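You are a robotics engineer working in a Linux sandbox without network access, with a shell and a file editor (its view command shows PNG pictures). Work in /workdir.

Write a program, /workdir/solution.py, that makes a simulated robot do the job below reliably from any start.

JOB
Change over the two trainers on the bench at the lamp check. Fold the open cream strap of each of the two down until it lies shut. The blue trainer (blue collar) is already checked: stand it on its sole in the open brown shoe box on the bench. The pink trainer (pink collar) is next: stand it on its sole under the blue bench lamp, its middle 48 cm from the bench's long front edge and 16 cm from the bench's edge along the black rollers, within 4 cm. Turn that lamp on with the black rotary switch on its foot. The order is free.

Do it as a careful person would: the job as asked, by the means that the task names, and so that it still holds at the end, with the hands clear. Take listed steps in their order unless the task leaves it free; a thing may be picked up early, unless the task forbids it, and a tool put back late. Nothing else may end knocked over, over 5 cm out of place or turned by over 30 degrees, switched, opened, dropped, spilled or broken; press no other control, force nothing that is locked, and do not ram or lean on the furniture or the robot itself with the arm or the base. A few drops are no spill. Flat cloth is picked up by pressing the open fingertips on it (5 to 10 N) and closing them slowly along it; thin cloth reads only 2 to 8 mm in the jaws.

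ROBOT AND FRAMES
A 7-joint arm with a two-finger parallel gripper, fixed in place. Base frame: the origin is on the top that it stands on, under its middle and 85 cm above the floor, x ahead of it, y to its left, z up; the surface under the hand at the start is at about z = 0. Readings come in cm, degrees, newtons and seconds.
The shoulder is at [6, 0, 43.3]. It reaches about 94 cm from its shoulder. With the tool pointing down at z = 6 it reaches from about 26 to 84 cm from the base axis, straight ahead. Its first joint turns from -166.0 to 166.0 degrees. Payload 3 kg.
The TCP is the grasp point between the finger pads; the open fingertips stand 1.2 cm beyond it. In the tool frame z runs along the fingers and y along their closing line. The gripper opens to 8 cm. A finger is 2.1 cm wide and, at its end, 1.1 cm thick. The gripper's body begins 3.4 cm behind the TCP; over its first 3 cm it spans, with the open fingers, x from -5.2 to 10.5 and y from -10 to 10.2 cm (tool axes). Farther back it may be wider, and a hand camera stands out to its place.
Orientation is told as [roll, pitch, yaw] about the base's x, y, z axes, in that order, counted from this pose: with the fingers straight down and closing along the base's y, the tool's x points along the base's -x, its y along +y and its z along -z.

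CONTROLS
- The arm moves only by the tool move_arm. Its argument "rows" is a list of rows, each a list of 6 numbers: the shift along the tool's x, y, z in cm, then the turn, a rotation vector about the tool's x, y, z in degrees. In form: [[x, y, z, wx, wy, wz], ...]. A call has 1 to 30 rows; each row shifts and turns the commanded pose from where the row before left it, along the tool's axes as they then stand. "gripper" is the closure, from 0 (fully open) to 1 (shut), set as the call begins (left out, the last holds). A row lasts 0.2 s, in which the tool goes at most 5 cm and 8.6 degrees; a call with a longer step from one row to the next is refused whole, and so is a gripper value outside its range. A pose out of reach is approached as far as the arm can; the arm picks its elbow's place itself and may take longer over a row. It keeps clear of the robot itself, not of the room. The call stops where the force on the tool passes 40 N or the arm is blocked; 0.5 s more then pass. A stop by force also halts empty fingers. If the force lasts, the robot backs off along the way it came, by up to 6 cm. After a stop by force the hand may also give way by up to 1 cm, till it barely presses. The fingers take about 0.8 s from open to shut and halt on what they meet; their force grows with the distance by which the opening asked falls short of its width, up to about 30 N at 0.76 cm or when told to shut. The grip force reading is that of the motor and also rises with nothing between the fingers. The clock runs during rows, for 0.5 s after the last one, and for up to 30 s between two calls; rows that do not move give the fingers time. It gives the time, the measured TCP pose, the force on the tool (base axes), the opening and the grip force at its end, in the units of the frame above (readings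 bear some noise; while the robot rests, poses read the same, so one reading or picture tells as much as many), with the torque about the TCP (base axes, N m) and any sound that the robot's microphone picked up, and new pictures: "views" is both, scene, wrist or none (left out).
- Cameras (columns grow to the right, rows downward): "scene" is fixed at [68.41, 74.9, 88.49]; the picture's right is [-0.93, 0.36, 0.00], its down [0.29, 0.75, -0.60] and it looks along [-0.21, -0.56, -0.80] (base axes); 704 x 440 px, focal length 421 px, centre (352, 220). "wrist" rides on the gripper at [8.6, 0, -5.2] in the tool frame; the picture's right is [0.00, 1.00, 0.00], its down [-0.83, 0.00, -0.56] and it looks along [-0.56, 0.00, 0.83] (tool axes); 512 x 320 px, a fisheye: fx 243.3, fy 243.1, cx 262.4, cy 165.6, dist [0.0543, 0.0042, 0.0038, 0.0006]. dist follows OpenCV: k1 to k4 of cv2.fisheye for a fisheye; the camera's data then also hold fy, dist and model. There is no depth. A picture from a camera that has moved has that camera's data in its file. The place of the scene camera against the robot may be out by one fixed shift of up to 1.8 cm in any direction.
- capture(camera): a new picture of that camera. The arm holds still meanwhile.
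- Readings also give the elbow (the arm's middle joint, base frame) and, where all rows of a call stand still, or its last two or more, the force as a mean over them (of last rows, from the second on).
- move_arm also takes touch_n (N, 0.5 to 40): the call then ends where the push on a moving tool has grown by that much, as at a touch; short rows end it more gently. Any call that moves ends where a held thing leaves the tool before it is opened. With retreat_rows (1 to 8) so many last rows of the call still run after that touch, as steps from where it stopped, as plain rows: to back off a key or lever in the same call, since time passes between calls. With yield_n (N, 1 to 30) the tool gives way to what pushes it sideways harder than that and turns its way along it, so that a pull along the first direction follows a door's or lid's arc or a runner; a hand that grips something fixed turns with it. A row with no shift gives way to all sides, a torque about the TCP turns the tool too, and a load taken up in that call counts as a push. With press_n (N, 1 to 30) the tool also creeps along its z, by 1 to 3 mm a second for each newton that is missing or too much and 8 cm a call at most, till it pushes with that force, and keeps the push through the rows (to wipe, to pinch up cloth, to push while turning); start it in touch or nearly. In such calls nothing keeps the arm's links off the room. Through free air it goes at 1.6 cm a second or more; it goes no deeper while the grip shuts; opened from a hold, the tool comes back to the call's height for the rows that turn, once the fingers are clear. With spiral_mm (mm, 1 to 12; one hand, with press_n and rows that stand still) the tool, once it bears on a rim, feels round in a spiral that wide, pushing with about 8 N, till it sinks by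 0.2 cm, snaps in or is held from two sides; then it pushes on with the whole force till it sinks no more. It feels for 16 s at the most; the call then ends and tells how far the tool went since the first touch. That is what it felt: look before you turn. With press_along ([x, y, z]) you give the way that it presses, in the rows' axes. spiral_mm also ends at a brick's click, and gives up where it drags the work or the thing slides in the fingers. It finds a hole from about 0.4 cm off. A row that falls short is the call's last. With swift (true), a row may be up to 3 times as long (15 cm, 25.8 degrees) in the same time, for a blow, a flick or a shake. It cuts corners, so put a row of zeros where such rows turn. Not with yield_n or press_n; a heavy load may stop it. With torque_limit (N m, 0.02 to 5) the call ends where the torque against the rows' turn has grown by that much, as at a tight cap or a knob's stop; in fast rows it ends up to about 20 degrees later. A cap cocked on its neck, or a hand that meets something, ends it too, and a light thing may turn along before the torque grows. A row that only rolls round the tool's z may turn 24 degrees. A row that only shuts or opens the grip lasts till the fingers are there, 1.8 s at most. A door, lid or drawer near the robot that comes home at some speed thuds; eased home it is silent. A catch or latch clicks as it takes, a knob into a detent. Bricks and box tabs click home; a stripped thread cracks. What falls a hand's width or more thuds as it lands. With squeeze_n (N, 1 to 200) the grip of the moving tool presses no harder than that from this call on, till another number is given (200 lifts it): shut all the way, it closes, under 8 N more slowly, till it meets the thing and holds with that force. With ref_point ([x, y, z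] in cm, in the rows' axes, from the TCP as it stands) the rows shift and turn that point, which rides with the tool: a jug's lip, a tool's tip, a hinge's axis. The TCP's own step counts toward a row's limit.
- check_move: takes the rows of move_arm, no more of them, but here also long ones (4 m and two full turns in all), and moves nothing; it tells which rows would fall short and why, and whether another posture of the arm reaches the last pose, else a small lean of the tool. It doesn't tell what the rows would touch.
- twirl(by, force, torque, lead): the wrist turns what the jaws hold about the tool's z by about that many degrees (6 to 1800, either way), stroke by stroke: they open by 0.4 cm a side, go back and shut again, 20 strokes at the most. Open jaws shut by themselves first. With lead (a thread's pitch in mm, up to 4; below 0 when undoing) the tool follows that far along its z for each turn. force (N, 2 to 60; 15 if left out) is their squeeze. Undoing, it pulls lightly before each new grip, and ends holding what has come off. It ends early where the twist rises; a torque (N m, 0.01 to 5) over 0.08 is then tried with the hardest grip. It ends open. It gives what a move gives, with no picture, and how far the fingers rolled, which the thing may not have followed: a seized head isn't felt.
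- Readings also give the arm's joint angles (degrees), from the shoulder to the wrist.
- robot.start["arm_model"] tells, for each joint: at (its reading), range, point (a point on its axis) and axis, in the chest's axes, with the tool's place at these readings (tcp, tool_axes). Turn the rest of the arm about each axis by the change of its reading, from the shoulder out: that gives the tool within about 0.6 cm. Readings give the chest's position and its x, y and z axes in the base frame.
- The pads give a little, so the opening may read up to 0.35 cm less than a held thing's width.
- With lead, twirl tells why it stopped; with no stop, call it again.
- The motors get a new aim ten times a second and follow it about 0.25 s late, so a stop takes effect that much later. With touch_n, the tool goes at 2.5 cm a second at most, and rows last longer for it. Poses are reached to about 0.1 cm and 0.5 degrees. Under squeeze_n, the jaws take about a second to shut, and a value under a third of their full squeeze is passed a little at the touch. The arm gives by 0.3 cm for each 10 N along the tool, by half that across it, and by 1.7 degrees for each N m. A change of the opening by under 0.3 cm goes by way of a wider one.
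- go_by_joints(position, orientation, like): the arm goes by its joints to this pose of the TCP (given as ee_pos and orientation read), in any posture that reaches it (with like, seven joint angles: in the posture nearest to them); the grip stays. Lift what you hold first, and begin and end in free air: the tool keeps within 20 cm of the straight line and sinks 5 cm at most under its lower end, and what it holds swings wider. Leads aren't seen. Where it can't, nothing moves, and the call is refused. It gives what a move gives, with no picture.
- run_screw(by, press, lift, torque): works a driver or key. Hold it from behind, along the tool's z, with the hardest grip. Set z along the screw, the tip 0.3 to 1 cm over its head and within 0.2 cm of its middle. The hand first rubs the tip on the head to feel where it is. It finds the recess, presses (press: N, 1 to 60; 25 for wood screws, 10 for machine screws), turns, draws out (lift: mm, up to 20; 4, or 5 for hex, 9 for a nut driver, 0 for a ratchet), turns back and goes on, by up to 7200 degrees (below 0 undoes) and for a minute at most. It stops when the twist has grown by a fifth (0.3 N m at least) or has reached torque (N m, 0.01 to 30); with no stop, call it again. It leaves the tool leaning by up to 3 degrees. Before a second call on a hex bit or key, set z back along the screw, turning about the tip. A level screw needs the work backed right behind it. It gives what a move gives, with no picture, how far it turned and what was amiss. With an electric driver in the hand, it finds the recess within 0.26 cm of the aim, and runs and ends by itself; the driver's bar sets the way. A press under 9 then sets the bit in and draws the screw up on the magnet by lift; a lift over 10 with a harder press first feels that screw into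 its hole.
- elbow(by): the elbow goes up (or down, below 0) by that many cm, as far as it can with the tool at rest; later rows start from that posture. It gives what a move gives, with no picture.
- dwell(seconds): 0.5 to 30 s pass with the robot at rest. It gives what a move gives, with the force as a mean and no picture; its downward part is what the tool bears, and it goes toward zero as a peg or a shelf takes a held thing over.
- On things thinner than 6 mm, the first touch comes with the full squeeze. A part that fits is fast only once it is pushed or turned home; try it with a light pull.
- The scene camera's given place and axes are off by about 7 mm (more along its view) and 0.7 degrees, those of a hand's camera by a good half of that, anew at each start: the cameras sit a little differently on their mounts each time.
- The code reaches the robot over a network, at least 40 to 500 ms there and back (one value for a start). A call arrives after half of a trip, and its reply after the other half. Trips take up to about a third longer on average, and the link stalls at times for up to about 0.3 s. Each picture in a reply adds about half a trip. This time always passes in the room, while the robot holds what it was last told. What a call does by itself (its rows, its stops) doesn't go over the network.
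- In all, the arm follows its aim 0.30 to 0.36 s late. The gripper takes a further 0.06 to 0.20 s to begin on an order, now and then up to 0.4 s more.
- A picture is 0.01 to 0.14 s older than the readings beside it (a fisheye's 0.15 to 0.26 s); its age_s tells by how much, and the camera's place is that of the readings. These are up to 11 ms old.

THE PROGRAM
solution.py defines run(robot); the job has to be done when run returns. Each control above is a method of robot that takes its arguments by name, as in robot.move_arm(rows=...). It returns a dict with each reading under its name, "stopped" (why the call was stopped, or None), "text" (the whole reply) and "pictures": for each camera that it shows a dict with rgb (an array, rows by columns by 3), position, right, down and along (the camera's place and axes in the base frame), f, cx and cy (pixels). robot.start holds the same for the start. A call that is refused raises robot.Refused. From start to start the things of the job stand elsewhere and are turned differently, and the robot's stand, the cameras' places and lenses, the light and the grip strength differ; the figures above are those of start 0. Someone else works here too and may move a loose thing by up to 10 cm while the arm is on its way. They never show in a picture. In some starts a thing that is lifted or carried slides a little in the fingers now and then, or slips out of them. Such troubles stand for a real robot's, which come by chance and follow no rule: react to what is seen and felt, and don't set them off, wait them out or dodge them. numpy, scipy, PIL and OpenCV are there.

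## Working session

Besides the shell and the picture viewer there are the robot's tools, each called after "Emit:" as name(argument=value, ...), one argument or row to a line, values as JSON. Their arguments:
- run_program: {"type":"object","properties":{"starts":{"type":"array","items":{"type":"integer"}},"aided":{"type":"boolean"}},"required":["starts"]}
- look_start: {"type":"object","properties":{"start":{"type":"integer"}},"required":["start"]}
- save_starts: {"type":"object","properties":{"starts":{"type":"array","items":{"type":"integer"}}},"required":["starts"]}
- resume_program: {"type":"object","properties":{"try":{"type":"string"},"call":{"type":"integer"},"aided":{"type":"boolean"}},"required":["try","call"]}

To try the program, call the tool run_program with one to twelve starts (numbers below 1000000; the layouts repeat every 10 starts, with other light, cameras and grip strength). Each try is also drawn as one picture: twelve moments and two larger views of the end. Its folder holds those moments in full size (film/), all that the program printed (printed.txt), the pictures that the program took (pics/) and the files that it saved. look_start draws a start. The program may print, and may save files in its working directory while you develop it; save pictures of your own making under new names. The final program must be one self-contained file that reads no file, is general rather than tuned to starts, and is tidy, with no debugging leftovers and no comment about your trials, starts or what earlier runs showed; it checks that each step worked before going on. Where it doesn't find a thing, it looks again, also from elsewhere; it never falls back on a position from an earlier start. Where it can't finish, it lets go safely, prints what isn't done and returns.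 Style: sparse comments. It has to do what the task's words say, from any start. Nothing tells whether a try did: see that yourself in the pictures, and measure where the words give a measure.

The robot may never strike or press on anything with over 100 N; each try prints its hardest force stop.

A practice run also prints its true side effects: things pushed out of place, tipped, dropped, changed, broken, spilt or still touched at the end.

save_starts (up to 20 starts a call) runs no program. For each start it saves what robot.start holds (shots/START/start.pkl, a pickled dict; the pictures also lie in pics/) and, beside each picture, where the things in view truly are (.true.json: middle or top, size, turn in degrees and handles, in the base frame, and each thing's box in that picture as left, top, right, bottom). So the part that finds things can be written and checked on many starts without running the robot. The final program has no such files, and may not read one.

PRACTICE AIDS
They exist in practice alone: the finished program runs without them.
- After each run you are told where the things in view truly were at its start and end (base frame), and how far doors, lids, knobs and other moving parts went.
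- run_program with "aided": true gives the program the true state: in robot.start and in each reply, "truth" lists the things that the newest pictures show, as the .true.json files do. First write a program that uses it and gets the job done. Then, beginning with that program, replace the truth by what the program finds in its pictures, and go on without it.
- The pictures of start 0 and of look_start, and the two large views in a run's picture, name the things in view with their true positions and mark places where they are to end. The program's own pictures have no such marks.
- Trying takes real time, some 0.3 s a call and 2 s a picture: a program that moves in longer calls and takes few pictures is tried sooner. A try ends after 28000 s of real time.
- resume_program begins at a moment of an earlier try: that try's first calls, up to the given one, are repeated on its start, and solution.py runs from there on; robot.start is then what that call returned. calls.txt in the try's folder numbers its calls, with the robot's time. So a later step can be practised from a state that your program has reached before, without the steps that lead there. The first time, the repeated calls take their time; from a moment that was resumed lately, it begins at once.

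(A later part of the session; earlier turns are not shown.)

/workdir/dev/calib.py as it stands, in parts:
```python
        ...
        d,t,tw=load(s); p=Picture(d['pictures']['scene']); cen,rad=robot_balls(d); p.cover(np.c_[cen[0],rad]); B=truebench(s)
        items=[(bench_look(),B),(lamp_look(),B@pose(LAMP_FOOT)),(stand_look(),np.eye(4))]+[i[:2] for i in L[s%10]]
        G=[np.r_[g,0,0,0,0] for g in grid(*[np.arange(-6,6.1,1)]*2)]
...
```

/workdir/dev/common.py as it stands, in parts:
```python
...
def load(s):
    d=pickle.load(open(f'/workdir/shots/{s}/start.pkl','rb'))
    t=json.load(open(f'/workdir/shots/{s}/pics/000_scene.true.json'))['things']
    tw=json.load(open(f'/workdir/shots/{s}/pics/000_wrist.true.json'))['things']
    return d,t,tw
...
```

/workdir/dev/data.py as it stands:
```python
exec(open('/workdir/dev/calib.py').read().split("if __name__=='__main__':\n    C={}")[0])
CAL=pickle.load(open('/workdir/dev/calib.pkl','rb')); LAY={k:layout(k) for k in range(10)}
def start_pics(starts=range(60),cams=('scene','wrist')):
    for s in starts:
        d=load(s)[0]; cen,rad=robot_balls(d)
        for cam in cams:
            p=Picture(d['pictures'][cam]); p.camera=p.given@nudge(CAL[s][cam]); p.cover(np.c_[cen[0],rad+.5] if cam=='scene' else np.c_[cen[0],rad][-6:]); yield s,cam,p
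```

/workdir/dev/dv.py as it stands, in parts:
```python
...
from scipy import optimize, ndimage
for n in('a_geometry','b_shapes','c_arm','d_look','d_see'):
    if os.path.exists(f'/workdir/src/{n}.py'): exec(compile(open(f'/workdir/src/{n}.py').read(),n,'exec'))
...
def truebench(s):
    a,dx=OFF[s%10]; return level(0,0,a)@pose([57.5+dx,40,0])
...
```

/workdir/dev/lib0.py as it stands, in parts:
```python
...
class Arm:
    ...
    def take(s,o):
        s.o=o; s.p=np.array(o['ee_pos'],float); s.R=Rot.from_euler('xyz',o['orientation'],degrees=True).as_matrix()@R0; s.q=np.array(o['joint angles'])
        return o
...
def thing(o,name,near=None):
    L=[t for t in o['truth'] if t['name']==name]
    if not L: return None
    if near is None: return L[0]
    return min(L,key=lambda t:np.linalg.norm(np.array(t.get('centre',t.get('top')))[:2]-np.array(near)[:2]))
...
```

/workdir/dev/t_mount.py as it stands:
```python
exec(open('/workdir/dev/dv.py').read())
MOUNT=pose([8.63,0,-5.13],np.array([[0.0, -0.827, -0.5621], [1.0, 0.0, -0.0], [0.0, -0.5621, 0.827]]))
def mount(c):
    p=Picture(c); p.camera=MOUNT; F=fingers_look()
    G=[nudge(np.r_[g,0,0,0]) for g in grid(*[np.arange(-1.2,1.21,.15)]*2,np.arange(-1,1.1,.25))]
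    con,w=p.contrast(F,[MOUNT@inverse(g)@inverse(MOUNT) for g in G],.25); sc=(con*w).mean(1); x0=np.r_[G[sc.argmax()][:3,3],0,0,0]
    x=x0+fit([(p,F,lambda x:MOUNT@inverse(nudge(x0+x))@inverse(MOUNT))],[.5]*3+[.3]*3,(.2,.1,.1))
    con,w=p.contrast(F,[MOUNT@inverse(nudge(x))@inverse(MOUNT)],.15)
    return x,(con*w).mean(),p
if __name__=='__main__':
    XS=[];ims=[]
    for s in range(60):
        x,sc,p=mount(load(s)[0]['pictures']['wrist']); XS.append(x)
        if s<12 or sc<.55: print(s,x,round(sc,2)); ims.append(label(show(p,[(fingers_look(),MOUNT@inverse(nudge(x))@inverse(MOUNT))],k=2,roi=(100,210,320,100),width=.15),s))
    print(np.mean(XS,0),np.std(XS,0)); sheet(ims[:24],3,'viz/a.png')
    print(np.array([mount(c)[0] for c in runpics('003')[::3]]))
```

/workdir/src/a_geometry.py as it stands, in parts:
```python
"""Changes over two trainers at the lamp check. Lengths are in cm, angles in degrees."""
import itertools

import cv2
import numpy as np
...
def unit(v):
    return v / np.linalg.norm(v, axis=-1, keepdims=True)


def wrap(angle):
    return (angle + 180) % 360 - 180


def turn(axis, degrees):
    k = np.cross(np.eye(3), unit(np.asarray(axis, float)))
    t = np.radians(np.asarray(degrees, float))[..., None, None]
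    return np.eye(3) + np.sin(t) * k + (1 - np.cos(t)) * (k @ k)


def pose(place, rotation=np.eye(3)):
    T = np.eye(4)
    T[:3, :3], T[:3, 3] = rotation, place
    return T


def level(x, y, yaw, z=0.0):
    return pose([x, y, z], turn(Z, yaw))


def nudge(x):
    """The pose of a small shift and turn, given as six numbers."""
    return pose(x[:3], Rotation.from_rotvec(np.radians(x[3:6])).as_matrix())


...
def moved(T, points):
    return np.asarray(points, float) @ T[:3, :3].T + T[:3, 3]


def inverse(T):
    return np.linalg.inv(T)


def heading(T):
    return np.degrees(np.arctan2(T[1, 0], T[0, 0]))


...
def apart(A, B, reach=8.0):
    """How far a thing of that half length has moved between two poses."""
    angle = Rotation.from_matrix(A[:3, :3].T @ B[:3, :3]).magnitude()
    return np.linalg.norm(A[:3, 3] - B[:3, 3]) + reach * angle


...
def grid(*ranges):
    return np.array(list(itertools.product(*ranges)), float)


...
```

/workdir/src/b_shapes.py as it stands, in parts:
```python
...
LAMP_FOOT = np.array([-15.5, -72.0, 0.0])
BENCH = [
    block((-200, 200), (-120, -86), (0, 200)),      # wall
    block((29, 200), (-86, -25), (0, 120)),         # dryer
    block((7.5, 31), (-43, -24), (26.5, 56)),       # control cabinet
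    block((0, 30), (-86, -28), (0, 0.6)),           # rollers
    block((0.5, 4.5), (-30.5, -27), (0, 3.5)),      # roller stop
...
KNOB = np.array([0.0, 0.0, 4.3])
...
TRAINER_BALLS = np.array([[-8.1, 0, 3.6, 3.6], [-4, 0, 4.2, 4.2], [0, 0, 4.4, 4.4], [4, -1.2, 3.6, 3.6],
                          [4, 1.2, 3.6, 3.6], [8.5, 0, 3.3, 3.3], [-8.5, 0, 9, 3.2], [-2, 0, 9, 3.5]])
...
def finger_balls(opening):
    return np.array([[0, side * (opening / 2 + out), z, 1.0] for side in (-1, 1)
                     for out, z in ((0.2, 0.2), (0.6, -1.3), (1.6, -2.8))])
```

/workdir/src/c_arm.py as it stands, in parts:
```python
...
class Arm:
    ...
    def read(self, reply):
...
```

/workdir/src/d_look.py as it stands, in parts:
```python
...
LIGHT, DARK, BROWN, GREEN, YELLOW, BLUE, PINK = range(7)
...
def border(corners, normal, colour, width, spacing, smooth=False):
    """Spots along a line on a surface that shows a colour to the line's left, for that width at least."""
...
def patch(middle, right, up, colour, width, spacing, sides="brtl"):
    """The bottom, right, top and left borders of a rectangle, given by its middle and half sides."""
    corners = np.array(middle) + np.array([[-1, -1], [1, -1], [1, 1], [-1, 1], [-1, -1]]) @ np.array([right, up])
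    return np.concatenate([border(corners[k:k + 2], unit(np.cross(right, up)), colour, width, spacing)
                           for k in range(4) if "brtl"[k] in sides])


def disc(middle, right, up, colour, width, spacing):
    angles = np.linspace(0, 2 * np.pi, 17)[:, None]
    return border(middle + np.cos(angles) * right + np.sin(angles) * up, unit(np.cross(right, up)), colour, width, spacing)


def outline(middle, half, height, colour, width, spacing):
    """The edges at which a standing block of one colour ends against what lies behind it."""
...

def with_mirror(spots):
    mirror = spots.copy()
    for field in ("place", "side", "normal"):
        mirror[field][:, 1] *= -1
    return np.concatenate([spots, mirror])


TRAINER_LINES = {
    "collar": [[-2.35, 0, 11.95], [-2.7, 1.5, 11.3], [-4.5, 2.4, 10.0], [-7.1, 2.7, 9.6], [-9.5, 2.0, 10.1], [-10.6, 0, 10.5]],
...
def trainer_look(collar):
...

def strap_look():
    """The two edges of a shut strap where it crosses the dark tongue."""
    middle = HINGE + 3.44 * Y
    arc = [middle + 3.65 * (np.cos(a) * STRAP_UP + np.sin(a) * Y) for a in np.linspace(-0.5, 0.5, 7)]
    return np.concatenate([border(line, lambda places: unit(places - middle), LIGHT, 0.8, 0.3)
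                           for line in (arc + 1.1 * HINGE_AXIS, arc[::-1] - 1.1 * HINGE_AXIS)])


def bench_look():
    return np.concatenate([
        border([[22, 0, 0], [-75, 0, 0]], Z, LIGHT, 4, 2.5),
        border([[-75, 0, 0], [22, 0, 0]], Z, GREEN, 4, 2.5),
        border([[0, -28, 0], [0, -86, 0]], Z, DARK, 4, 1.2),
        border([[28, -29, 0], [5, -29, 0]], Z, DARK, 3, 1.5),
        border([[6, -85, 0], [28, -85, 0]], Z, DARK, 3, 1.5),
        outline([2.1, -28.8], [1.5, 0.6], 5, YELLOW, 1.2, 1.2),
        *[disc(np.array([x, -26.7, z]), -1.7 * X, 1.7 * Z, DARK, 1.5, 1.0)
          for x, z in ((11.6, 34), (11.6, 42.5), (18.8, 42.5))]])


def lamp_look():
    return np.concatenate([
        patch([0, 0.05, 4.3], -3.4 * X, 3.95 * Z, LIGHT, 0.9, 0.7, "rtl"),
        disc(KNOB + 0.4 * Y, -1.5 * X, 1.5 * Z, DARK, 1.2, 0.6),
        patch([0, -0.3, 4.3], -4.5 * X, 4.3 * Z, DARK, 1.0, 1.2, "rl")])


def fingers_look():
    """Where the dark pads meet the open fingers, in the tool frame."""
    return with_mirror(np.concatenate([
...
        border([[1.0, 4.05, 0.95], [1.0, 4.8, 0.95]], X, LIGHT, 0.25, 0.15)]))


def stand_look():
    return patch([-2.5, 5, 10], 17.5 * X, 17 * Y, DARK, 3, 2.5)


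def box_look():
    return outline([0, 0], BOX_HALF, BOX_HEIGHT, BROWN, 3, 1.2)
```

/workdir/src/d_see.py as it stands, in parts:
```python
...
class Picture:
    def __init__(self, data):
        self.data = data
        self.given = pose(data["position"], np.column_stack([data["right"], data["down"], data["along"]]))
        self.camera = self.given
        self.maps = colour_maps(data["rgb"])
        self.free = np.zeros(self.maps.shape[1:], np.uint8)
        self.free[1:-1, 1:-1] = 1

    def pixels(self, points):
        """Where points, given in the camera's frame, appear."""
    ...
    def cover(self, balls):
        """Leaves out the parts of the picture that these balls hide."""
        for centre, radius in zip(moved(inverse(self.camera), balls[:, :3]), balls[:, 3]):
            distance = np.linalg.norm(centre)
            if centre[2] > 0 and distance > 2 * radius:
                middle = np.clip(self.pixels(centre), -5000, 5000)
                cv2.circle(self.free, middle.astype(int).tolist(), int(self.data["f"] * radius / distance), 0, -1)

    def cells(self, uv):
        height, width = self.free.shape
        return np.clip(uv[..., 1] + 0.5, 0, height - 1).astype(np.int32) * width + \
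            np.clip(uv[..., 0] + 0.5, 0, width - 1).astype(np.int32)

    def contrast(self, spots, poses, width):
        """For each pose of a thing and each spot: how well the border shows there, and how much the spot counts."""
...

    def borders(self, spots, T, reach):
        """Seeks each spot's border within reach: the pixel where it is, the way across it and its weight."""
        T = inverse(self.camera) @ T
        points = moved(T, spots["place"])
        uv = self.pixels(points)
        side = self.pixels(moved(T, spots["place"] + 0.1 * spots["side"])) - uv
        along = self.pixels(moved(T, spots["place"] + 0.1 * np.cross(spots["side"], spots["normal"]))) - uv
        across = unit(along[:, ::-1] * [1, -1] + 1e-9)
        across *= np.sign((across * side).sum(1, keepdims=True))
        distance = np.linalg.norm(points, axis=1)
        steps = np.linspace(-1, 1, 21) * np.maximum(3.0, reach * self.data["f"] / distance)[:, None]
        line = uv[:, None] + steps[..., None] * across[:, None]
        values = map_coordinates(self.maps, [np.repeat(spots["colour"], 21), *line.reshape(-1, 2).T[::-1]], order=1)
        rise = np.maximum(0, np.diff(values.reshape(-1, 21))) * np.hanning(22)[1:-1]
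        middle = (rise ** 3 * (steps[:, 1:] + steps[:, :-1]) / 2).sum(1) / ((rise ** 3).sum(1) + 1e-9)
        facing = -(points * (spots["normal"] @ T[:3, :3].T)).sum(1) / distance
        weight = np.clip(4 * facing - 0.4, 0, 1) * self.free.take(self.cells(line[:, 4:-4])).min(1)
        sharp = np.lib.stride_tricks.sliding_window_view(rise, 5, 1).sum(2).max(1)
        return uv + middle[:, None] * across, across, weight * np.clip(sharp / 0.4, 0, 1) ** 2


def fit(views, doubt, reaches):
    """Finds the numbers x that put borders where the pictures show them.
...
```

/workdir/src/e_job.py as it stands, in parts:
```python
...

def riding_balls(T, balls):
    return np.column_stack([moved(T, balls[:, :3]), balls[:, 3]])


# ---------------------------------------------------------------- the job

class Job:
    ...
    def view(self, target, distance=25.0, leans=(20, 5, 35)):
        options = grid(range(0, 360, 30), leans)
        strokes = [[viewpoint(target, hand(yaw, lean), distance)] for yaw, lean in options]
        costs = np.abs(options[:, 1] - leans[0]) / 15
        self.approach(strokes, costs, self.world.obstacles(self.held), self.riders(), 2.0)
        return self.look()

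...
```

```bash
cd /workdir; python3 - <<'E'
p='src/d_look.py'; s=open(p).read()
a=s.index('TRAINER_LINES = {'); b=s.index('def strap_look')
s=s[:a]+'''def trainer_look(collar_colour):
    def outward(places):
        return unit(places - np.clip(places, [-7.5, 0, 3], [7, 0, 3]))

    def sideways(places):
        return unit(outward(places) * [1, 1, 0] + 0.15 * Z)

    collar = [[-2.2, 0, 12.1], [-2.7, 1.7, 11.1], [-4.5, 2.4, 10.2], [-7.3, 2.8, 9.6], [-9.5, 2.1, 10.3], [-10.6, 0, 11]]
    tongue = [[-3.7, 2.35, 10], [-1.6, 2.25, 9.5], [0.3, 1.9, 8.6], [4.7, 1.7, 6.9]]
    lace_panel = [[5.6, 3.4, 5.35], [1, 3.4, 6.7], [-3.9, 3.1, 8.1]]
    vamp = [[5.85, 0, 6.55], [5.7, 1.9, 6.3], [5.7, 3.3, 5.4]]
    toe = [[8, 3.3, 4.2], [10.1, 1.8, 4.7], [10.7, 0, 4.6]]
    sole = [[-10.7, 0, 3.3], [-9, 2.4, 3.8], [-5.5, 3.3, 4], [-2.3, 3.7, 2.8], [3.4, 4.3, 2.65], [7, 4.1, 3.1]]
    return with_mirror(np.concatenate([
        border(collar, Z, collar_colour, 1.2, 0.5, True), border(tongue, outward, LIGHT, 1.0, 0.7, True),
        border(lace_panel, outward, LIGHT, 1.0, 0.8, True), border(vamp, outward, LIGHT, 0.8, 0.5, True),
        border(toe, outward, LIGHT, 1.6, 0.5, True), border(sole, sideways, LIGHT, 1.6, 1.0, True)]))


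'''+s[b:]
s=s.replace("[[22, 0, 0], [-75, 0, 0]]","[[20, 0.2, 0], [-70, 0.2, 0]]").replace("[[-75, 0, 0], [22, 0, 0]]","[[-70, 0.3, 0], [20, 0.3, 0]]")
s=s.replace("[[0, -28, 0], [0, -86, 0]]","[[0, -29, 0], [0, -85, 0]]").replace("outline([2.1, -28.8], [1.5, 0.6], 5,","outline([2.1, -28.4], [1.5, 0.6], 5.1,")
s=s.replace('''        disc(KNOB + 0.4 * Y, -1.5 * X, 1.5 * Z, DARK, 1.2, 0.6),
        patch([0, -0.3, 4.3], -4.5 * X, 4.3 * Z, DARK, 1.0, 1.2, "rl")])''','''        disc(KNOB + 0.4 * Y, -1.5 * X, 1.5 * Z, DARK, 1.2, 0.6)])''')
a=s.index('def stand_look'); b=s.index('def box_look'); s=s[:a]+s[b:]
s=s.replace('''def fingers_look():
    """Where the dark pads meet the open fingers, in the tool frame."""
    return with_mirror(np.concatenate([
        border([[1.0, 4.83, 0.95], [1.05, 4.81, -0.6]], X, LIGHT, 0.25, 0.05),
        border([[1.06, 4.7, -0.63], [-0.62, 4.7, -0.62]], -Z, LIGHT, 0.25, 0.15),
        border([[1.0, 4.05, 0.95], [1.0, 4.8, 0.95]], X, LIGHT, 0.25, 0.15)]))''','''def fingers_look(opening):
    """The borders of the dark finger pads, in the tool frame."""
    y = opening / 2
    return with_mirror(np.concatenate([
        border([[1.0, y + 0.83, 0.95], [1.05, y + 0.81, -0.6]], X, LIGHT, 0.25, 0.05),
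        border([[1.06, y + 0.7, -0.63], [-0.62, y + 0.7, -0.62]], -Z, LIGHT, 0.25, 0.15),
        border([[1.0, y + 0.05, 0.95], [1.0, y + 0.8, 0.95]], X, LIGHT, 0.25, 0.15)]))''')
open(p,'w').write(s)

p='src/a_geometry.py'; s=open(p).read()
s=s.replace('''def pose(place, rotation=np.eye(3)):
    T = np.eye(4)
    T[:3, :3], T[:3, 3] = rotation, place
    return T


def level(x, y, yaw, z=0.0):
    return pose([x, y, z], turn(Z, yaw))
''','''def pose(place, rotation=np.eye(3)):
    T = np.tile(np.eye(4), np.shape(place)[:-1] + (1, 1))
    T[..., :3, :3], T[..., :3, 3] = rotation, place
    return T


def level(x, y, yaw, z=0.0):
    return pose(np.stack(np.broadcast_arrays(x, y, z), -1), turn(Z, yaw))
''').replace('''    angle = Rotation.from_matrix(A[:3, :3].T @ B[:3, :3]).magnitude()
    return np.linalg.norm(A[:3, 3] - B[:3, 3]) + reach * angle''','''    angle = np.arccos(np.clip(((A[..., :3, :3] * B[:3, :3]).sum((-1, -2)) - 1) / 2, -1, 1))
    return np.linalg.norm(A[..., :3, 3] - B[:3, 3], axis=-1) + reach * angle''').replace('''    return np.array(list(itertools.product(*ranges)), float)''','''    return np.stack(np.meshgrid(*ranges, indexing="ij"), -1).reshape(-1, len(ranges)).astype(float)''').replace("import itertools\n\n","")
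open(p,'w').write(s)

p='src/d_see.py'; s=open(p).read()
s=s.replace('''    def __init__(self, data):
        self.data = data
        self.given = pose(data["position"], np.column_stack([data["right"], data["down"], data["along"]]))
        self.camera = self.given
''','''    def __init__(self, data, error=np.zeros(6)):
        self.data = data
        self.given = pose(data["position"], np.column_stack([data["right"], data["down"], data["along"]]))
        self.camera = self.given @ nudge(error)
''').replace('''    def borders(self''','''    def match(self, spots, poses, width):
        """For each pose: the contrast of the spots in view, summed, and their number."""
        parts = [self.contrast(spots, poses[i:i + 2000], width) for i in range(0, len(poses), 2000)]
        return np.hstack([[(step * weight).sum(1), weight.sum(1)] for step, weight in parts])

    def shows(self, colour, points):
        """Whether that colour lies at or near each point."""
        near = cv2.dilate(self.maps[colour], np.ones((15, 15), np.uint8))
        return (near * self.free).take(self.cells(self.pixels(moved(inverse(self.camera), points)))) > 0.5

    def borders(self''')
s=s.rstrip()+'''


def likeness(pictures, spots, poses, width=0.5):
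    """Near 1 where a thing at that pose explains the pictures, near 0 where it does not or is out of view."""
    total, count = sum(picture.match(spots, poses, width) for picture in pictures)
    return total / (count + 0.12 * len(spots))


def peaks(poses, scores, number, reach):
    scores = scores.copy()
    for _ in range(min(number, len(poses))):
        best = poses[scores.argmax()]
        scores[apart(poses, best, reach) < 0.6 * reach] = -1
        yield best


def settle(picture, spots, guess, doubt, pivot=np.eye(4)):
    """The likeness and pose of the best fit near a guess; it shifts and turns at the pivot."""
    def where(x):
        return guess @ pivot @ nudge(x) @ inverse(pivot)

    T = where(fit([(picture, spots, where)], doubt, (1.6, 1.0, 0.6, 0.4)))
    return likeness([picture], spots, [T])[0], T


def search(picture, spots, poses, doubt, pivot=np.eye(4)):
    if not len(poses):
        return 0.0, None
    guesses = peaks(poses, likeness([picture], spots[::2], poses, 1.3), 4, 6)
    return max((settle(picture, spots, guess, doubt, pivot) for guess in guesses), key=lambda found: found[0])


'''
open(p,'w').write(s)
E
cat > src/d_world.py <<'E'
MOUNT = pose([8.63, 0, -5.13], [[0, -0.827, -0.5621], [1, 0, 0], [0, -0.5621, 0.827]])
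FLAT = np.array([2, 2, 0.01, 0.01, 0.01, 12])
TRAINERS = ("blue", "pink")
COLOURS = {"blue": BLUE, "pink": PINK, "box": BROWN}
COLLAR = np.array([-6.5, 0, 10.5])


class World:
    """What is known of the bench and the things on it, in the base frame."""

    def __init__(self, arm):
        self.arm = arm
        self.errors = {"scene": np.zeros(6), "wrist": np.zeros(6)}
        self.mount_likeness = 0.0
        self.survey = []
        self.bench = None
        self.poses = {}
        self.shut = set()
        self.held = self.in_hand = None

    def riders(self):
        fingers = finger_balls(self.arm.opening)
        return np.vstack([fingers, riding_balls(self.in_hand, TRAINER_BALLS)]) if self.held else fingers

    def picture(self, camera, data):
        if camera == "wrist" and not self.held and self.mount_likeness < 0.9:
            self.calibrate_hand(data)
        picture = Picture(data, self.errors[camera])
        centres, radii = self.arm.chain.balls(self.arm.q[None], finger_balls(self.arm.opening))
        balls = np.column_stack([centres[0], radii])
        picture.cover(balls[-6:] if camera == "wrist" else balls + [0, 0, 0, 0.6])
        return picture

    def calibrate_hand(self, data):
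        """Tells from the fingers how the hand camera really sits."""
        picture, spots = Picture(data), fingers_look(self.arm.opening)
        picture.camera = MOUNT
        shifts = grid(*[np.arange(-1.2, 1.21, 0.15)] * 2, np.arange(-1.25, 1.3, 0.25))
        scores = likeness([picture], spots, MOUNT @ pose(-shifts) @ inverse(MOUNT), 0.25)
        guess = np.r_[shifts[np.argmax(scores - 0.05 * (shifts ** 2).sum(1))], 0, 0, 0]

        def tool(x):
            return MOUNT @ inverse(nudge(guess + x)) @ inverse(MOUNT)

        x = fit([(picture, spots, tool)], [0.5] * 3 + [0.2] * 3, (0.2, 0.1, 0.1))
        score = likeness([picture], spots, [tool(x)], 0.15)[0] / 0.89
        if score > max(0.6, self.mount_likeness):
            self.mount_likeness, self.errors["wrist"] = score, guess + x

    def find_bench(self, pictures):
        """Fits the bench, and how the fixed camera really sits, to all pictures so far; tells how well it fits."""
        self.survey += pictures.items()
        spots = np.concatenate([bench_look(), carried(pose(LAMP_FOOT), lamp_look())])
        seen = [picture for _, picture in self.survey]
        for camera, picture in self.survey:
            picture.camera = picture.given @ nudge(self.errors[camera])
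        guesses = [self.bench]
        if self.bench is None:
            poses = inverse(level(*grid(range(-85, -25, 3), range(-66, -10, 3), range(0, 360, 3)).T))
            guesses = peaks(poses, likeness(seen, bench_look()[::2], poses, 4), 5, 10)
        fits = []
        for guess in guesses:
            def bench(x):
                return guess @ pose([-10, -40, 0]) @ level(*x[:3]) @ pose([10, 40, 0])

            def as_seen(camera, picture):
                if camera == "wrist":
                    return bench
                return lambda x: picture.camera @ inverse(picture.given @ nudge(x[3:])) @ bench(x)

            views = [(picture, spots, as_seen(camera, picture)) for camera, picture in self.survey]
            x = fit(views, [5, 5, 5, 1.2, 1.2, 1.2, 0.5, 0.5, 0.5], (5, 4, 3, 2, 1.5, 1, 0.7, 0.5))
            total, count = sum(picture.match(spots, [where(x)], 0.8)[:, 0] for picture, _, where in views)
            fits.append((total / (count + 30), bench(x), x[3:]))
        score, bench, error = max(fits, key=lambda found: found[0])
        if score > 0.25:
            self.bench, self.errors["scene"] = bench, error
            self.poses["lamp"] = bench @ pose(LAMP_FOOT)
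            for camera, picture in self.survey:
                picture.camera = picture.given @ nudge(self.errors[camera])
        return score

    def look_of(self, name):
        if name in TRAINERS:
            return np.concatenate([trainer_look(COLOURS[name])] + [strap_look()] * (name in self.shut))
        return box_look() if name == "box" else lamp_look()

    def places(self, name, picture):
        """The poses on the bench that the colours in the picture leave open for a thing."""
        if name == "box":
            poses, mark = level(*grid(range(-45, 40, 2), range(-60, 4, 2), range(0, 180, 6)).T), 7 * Z
        else:
            poses, mark = level(*grid(np.arange(-50, 35, 1.2), np.arange(-76, 4, 1.2), range(0, 360, 10)).T), COLLAR
        return self.bench @ poses[picture.shows(COLOURS[name], moved(self.bench, poses[:, :3] @ np.r_[mark, 1]))]

    def locate(self, name, picture):
        spots = self.look_of(name)
        score, T = settle(picture, spots, self.poses[name], FLAT) if name in self.poses else (0.0, None)
        if score < 0.45:
            score, T = max((score, T), search(picture, spots, self.places(name, picture), FLAT), key=lambda found: found[0])
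        return score, T
E
python3 - <<'E'
p='/workdir/src/d_look.py'; s=open(p).read()
s=s.replace('''def with_mirror(spots):
    mirror = spots.copy()
    for field in ("place", "side", "normal"):
        mirror[field][:, 1] *= -1
    return np.concatenate([spots, mirror])
''','''def carried(T, spots):
    spots = spots.copy()
    spots["place"] = moved(T, spots["place"])
    spots["side"], spots["normal"] = spots["side"] @ T[:3, :3].T, spots["normal"] @ T[:3, :3].T
    return spots


def with_mirror(spots):
    return np.concatenate([spots, carried(np.diag([1.0, -1, 1, 1]), spots)])
''')
open(p,'w').write(s)
p='/workdir/src/e_job.py'; s=open(p).read()
t='''def riding_balls(T, balls):
    return np.column_stack([moved(T, balls[:, :3]), balls[:, 3]])


'''
s=s.replace(t,''); open(p,'w').write(s)
open('/workdir/src/b_shapes.py','a').write(t)
E
sed -i "s/'d_look','d_see'/'d_look','d_see','d_world'/" dev/dv.py; sed -i 's/fingers_look()/fingers_look(8)/g' dev/t_mount.py; sed -i 's/,(stand_look(),np.eye(4))//' dev/calib.py; python3 dev/calib.py | tail -1
cat > dev/t_start.py <<'E'
exec(open('/workdir/dev/data.py').read())
import time
class R: pass
for s in range(int(sys.argv[1]),int(sys.argv[2])):
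    r=R(); r.start=load(s)[0]; w=World(Arm(r)); t=time.time()
    pics={c:w.picture(c,r.start['pictures'][c]) for c in('wrist','scene')}
    sc=w.find_bench(pics); t1=time.time()-t
    if w.bench is None: print(s,'NO BENCH',sc); continue
    E=inverse(truebench(s))@w.bench; line=f"{s:2d} m{w.mount_likeness:.2f} b{sc:.2f} e{np.linalg.norm(moved(E,[-10,-45,0])-[-10,-45,0]):.1f} {heading(E):4.1f} t{t1:.0f} |"
    for name in('blue','pink','box'):
        T0=[T for _,T,n in LAY[s%10] if n==COLOURS[name]][0]
        for c in('scene','wrist'):
            sc,T=w.locate(name,pics[c])
            if T is None: line+='      -      '; continue
            e=np.linalg.norm(T[:3,3]-T0[:3,3]); a=wrap(heading(T)-heading(T0)); a=wrap(2*a)/2 if name=='box' else a
            line+=f" {sc:.2f} {e:4.1f} {a:3.0f}"+('!' if sc>.3 and (e>2 or abs(a)>8) else ' ')
        line+='|'
    print(line,f'{time.time()-t:.0f}',flush=True)
E
export OMP_NUM_THREADS=1; (python3 dev/t_start.py 0 30 > /tmp/a.txt 2>&1 & python3 dev/t_start.py 30 60 > /tmp/b.txt 2>&1; wait); cat /tmp/a.txt /tmp/b.txt
```

```text
[-0.12 -0.73 -0.63  0.03 -0.   -0.11] [0.65 0.7  0.95 0.34 0.37 0.46]
 0 m0.96 b0.70 e0.4 -0.0 t3 | 0.63  0.0   1  0.63  0.2  -1 | 0.60  0.1  -0  0.18 68.8  77 | 0.36  0.4  -1  0.38  1.1   0 | 6
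 1 m0.89 b0.65 e0.6 -0.2 t3 | 0.61  0.4  -0  0.76  0.1  -1 | 0.64  0.2  -0  0.67  0.1  -0 | 0.38  0.5   0  0.41  3.3  89!| 5
 2 m0.98 b0.78 e0.2 -0.1 t3 | 0.63  0.1  -1  0.22 25.7 -140 | 0.68  0.1  -1  0.29 51.0  82 | 0.42  0.3   0       -      | 5
 3 m0.76 b0.71 e0.3  0.3 t3 | 0.68  0.4  -2  0.67  0.1  -1 | 0.64  0.6   1  0.68  0.1  -1 | 0.36  0.8   0  0.36  0.2  -0 | 5
 4 m0.90 b0.69 e0.0  0.2 t3 | 0.62  0.4  -0       -      | 0.71  0.5  -1  0.28 43.1 -115 | 0.48  0.5   0  0.48  0.2  -1 | 5
 5 m0.91 b0.76 e0.3 -0.2 t3 | 0.58  0.5  -0  0.67  0.2  -1 | 0.58  0.5  -1  0.63  0.1   0 | 0.45  1.0  -1  0.33  0.2  -1 | 5
 6 m0.91 b0.74 e0.4  0.1 t3 | 0.67  0.7   0  0.67  0.4  -0 | 0.67  0.7   0  0.19 43.1 -116 | 0.45  1.0  -0  0.42  0.4   0 | 5
 7 m0.89 b0.75 e0.2 -0.2 t3 | 0.69  0.6  -1  0.69  0.4  -1 | 0.67  0.5  -1  0.24 30.2 -169 | 0.46  0.9  -1  0.44  0.3   0 | 5
 8 m0.99 b0.47 e70.4 90.3 t3 | 0.25 50.0 103  0.15 57.0  18 |      -            -      |      -            -      | 4
 9 m0.99 b0.72 e0.3  0.5 t3 | 0.68  0.3  -0  0.18 27.4  97 | 0.61  0.6   0  0.24 70.6  31 | 0.38  0.7   1       -      | 5
10 m0.82 b0.58 e0.2  0.1 t2 | 0.49  0.6   1  0.59  0.3   0 | 0.63  0.7  -0  0.65  0.2  -1 | 0.46  0.7   1  0.34  0.2  -0 | 4
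11 m0.84 b0.64 e0.0  0.5 t2 | 0.68  0.3   1  0.69  0.2  -0 | 0.66  0.5   0  0.69  0.1   0 | 0.49  0.6   0  0.37  2.9  90!| 4
12 m0.99 b0.50 e0.4 -0.3 t3 | 0.65  0.3  -2  0.62  0.6  -1 | 0.65  0.2  -0  0.74  0.2  -2 | 0.46  0.6   0  0.41  0.4   0 | 5
13 m0.92 b0.70 e0.2  0.2 t3 | 0.63  0.4  -2  0.20 28.2 -160 | 0.65  0.6  -0  0.68  0.6   1 | 0.46  0.7   1  0.48  0.5  -0 | 5
14 m0.95 b0.71 e0.2 -0.1 t3 | 0.66  0.5  -0  0.63  0.2  -1 | 0.70  0.6  -1  0.44  0.5   1 | 0.45  0.7   1  0.25  0.1   1 | 5
15 m0.89 b0.74 e0.5 -0.0 t2 | 0.57  1.0   1  0.67  0.3  -1 | 0.70  1.1   0  0.59  0.3  -0 | 0.49  1.2  -0  0.28  0.3   0 | 3
16 m0.97 b0.74 e0.1 -0.1 t2 | 0.54  0.6   1  0.21 31.7 -28 | 0.62  0.5  -1  0.22 54.4 101 | 0.43  1.0   0       -      | 4
17 m0.97 b0.65 e0.4  0.2 t2 | 0.55  0.1  -1  0.62  0.2   1 | 0.61  0.2  -1  0.64  0.3  -0 | 0.60  0.2  -1  0.38  0.2   0 | 4
18 m0.97 b0.47 e82.3 90.4 t2 | 0.25 119.5 -173       -      | 0.23 123.9  77       -      | 0.03 145.6 -32       -      | 3
19 m0.97 b0.69 e0.3 -0.2 t2 | 0.66  0.3  -1  0.69  0.3  -1 | 0.73  0.3  -1  0.67  0.1  -1 | 0.55  0.7  -0  0.39  0.0  -2 | 4
20 m0.96 b0.73 e0.3  0.2 t2 | 0.62  0.5   0  0.64  0.3   1 | 0.68  0.6  -0  0.21 44.0 -177 | 0.38  0.6  -3  0.41  1.2  -0 | 4
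21 m0.97 b0.73 e0.1  0.7 t2 | 0.69  0.2  -0  0.30 19.6  -3!| 0.72  0.4  -0  0.22 36.1   5 | 0.39  0.9   1       -      | 4
22 m0.98 b0.67 e0.5 -0.1 t3 | 0.67  0.4  -1  0.66  0.5  -1 | 0.67  0.1  -1  0.66  0.3  -1 | 0.42  0.2   0  0.33  0.1   0 | 6
23 m0.95 b0.73 e0.3  0.3 t3 | 0.73  0.3  -1  0.20 21.7 167 | 0.60  0.4   1  0.68  0.1  -0 | 0.34  0.4  -0  0.50  0.1  -1 | 6
24 m0.99 b0.75 e0.4 -0.3 t3 | 0.67  0.3  -1  0.68  0.1  -1 | 0.66  0.3  -2  0.40  0.3   3 | 0.38  0.4   2  0.21  5.5  -3 | 6
25 m0.85 b0.81 e0.2  0.4 t3 | 0.56  0.5   0  0.23 34.4 -64 | 0.68  0.6   1  0.25 31.0 -86 | 0.43  0.8   1  0.08 12.5  -1 | 5
26 m0.97 b0.71 e0.1 -0.2 t3 | 0.61  0.2  -0  0.54  0.6  -0 | 0.69  0.2  -0  0.66  0.2  -1 | 0.47  0.8   1  0.51  0.7   1 | 5
27 m0.97 b0.77 e0.1  0.3 t3 | 0.63  0.6  -1  0.61  0.1  -0 | 0.75  0.5  -1  0.26 46.2  46 | 0.45  0.7  -0  0.03  4.8 -31 | 5
28 m0.87 b0.57 e0.2 -0.2 t3 | 0.60  0.6   0  0.65  0.5  -1 | 0.60  0.5  -2  0.62  0.3  -0 | 0.41  0.8   0  0.34  0.6   0 | 5
29 m0.92 b0.69 e0.4 -0.0 t3 | 0.67  0.4  -1  0.70  0.4  -0 | 0.68  0.6  -1  0.63  0.4  -1 | 0.42  0.9  -1  0.30  1.1  -6 | 5
30 m0.86 b0.58 e0.5  0.3 t4 | 0.66  0.3  -0  0.67  0.2  -0 | 0.63  0.5  -0  0.22  9.8 -115 | 0.32  0.7  -2  0.33  3.7  89!| 6
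31 m0.89 b0.69 e0.1 -0.2 t3 | 0.62  0.5  -1  0.68  0.2  -1 | 0.62  0.5  -1  0.24 22.4  18 | 0.40  1.0  -0  0.03 18.1  84 | 5
32 m0.90 b0.72 e0.5  0.2 t3 | 0.66  0.4  -2  0.65  0.2  -1 | 0.64  0.4  -0  0.65  0.1  -1 | 0.40  0.3   0  0.32  2.0  -0!| 4
33 m0.91 b0.75 e0.1  0.1 t2 | 0.68  0.2  -2  0.23 21.9 163 | 0.67  0.3  -0  0.26  2.7 -49 | 0.46  0.6  -0  0.42  0.4   0 | 4
34 m0.95 b0.72 e0.4 -0.2 t2 | 0.63  0.2   0  0.72  0.2  -1 | 0.73  0.2  -2  0.46  0.2   1 | 0.41  0.6  -0  0.27  3.8 -89 | 4
35 m0.96 b0.74 e0.4  0.3 t2 | 0.64  0.2   0  0.67  0.1  -0 | 0.63  0.1   0  0.24 45.5 -32 | 0.33  0.3  -2  0.44  0.3  -1 | 4
36 m0.90 b0.68 e0.1 -0.3 t3 | 0.57  0.3   0  0.68  0.2  -1 | 0.62  0.2  -1  0.19  3.1  91 | 0.46  0.8   0  0.46  0.4   0 | 5
37 m0.99 b0.51 e0.3 -0.3 t3 | 0.73  0.2  -2  0.63  0.1   0 | 0.68  0.5  -0  0.70  0.2  -0 | 0.20  6.4  24  0.38  0.5   2 | 5
38 m0.98 b0.65 e0.2  0.1 t2 | 0.58  0.4  -1  0.22 25.6 -98 | 0.64  0.4  -1  0.22 55.4 -75 | 0.40  0.7  -0       -      | 4
39 m0.96 b0.76 e0.2  0.2 t2 | 0.67  0.4  -0  0.22 23.5  41 | 0.61  0.6   0  0.24 35.9  74 | 0.39  0.6   0       -      | 3
40 m0.89 b0.55 e0.2  0.4 t2 | 0.60  0.3   2  0.58  0.2   2 | 0.66  0.3   0  0.68  0.1  -1 | 0.38  0.5  -1  0.27  0.6   3 | 4
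41 m0.95 b0.57 e0.4 -0.3 t2 | 0.64  0.6  -0  0.21  3.6 135 | 0.63  0.5  -0  0.71  0.4  -1 | 0.45  1.0  -1  0.40  0.7  -1 | 4
42 m0.89 b0.75 e0.1 -0.1 t3 | 0.67  0.3  -2  0.71  0.2  -1 | 0.75  0.3  -1  0.24 24.0  64 | 0.45  0.7  -0  0.26  1.3   6 | 5
43 m0.88 b0.62 e0.4  0.4 t3 | 0.61  0.5  -2  0.61  0.2  -1 | 0.61  0.9   1  0.64  0.6  -1 | 0.38  1.0   0  0.33  1.1  -2 | 5
44 m0.96 b0.70 e0.3 -0.1 t3 | 0.67  0.4  -1       -      | 0.71  0.5  -2  0.61  0.3  -0 | 0.44  0.7   1  0.54  0.8  -0 | 5
45 m0.91 b0.76 e0.2  0.0 t3 | 0.60  0.8  -1  0.58  0.1  -2 | 0.62  0.8   0  0.26 40.2 -176 | 0.48  1.0   0       -      | 5
46 m0.98 b0.70 e0.6  0.1 t3 | 0.49  0.3  -0  0.31 22.2 -77!| 0.64  0.3  -1  0.23 41.7 161 | 0.50  0.5   2       -      | 5
47 m0.97 b0.77 e0.1  0.1 t3 | 0.66  0.5  -1  0.22 29.6  54 | 0.69  0.5  -1  0.22 34.0 -129 | 0.46  0.8  -0       -      | 5
48 m0.87 b0.32 e0.5 -0.9 t3 | 0.56  1.5   1  0.70  0.1  -1 | 0.60  1.7  -1  0.21 33.6 -75 | 0.28  1.2  -2  0.37  0.3   0 | 5
49 m0.94 b0.74 e0.4  0.2 t3 | 0.72  0.2  -1  0.59  0.4   0 | 0.62  0.3  -0  0.25 55.4  42 | 0.39  0.4   0  0.43  0.7   0 | 5
50 m0.81 b0.66 e0.0  0.2 t3 | 0.68  0.3  -0  0.61  0.3   0 | 0.63  0.2  -1  0.63  0.1  -1 | 0.42  0.1  -1  0.50  0.3  -0 | 5
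51 m0.88 b0.66 e0.1  0.3 t3 | 0.67  0.5  -1  0.70  0.2  -0 | 0.67  0.6  -1  0.63  0.2   0 | 0.45  0.8  -0  0.51  0.2   1 | 5
52 m0.97 b0.72 e0.1  0.3 t3 | 0.68  0.4  -2  0.27 18.0 103 | 0.65  0.6  -1  0.20 36.1  37 | 0.42  0.6   0       -      | 5
53 m0.87 b0.63 e0.3  0.1 t3 | 0.59  0.8  -3  0.68  0.4  -2 | 0.55  0.9   1  0.70  0.4   0 | 0.43  1.3  -0  0.41  0.7  -0 | 5
54 m0.98 b0.73 e0.5  0.7 t3 | 0.59  0.6  -1  0.55  0.2  -1 | 0.61  0.6  -2  0.40  0.4   3 | 0.55  0.8  -0  0.25  0.4  -1 | 6
55 m0.99 b0.77 e0.1  0.0 t3 | 0.59  0.5  -0  0.19 35.1 -21 | 0.66  0.5   0  0.24 54.4 -65 | 0.48  0.8  -0       -      | 5
56 m0.99 b0.57 e0.2 -0.2 t3 | 0.50  0.3   1  0.26  5.0  69 | 0.68  0.3  -1  0.64  0.2  -0 | 0.47  0.5   1  0.22  3.9 -89 | 5
57 m0.91 b0.72 e0.2  0.3 t3 | 0.60  0.8  -1  0.70  0.2  -0 | 0.69  0.8  -1  0.28 34.6 118 | 0.48  1.0  -0       -      | 4
58 m0.98 b0.47 e0.3  0.2 t3 | 0.55  0.2   1  0.65  0.1  -1 | 0.65  0.1  -1  0.65  0.2  -1 | 0.41  0.2   0  0.31  1.1   7 | 5
59 m0.97 b0.70 e0.1  0.3 t2 | 0.71  0.2  -1  0.34 20.0  44!| 0.71  0.4  -1  0.25 77.9 166 | 0.41  0.6   1       -      | 4
```

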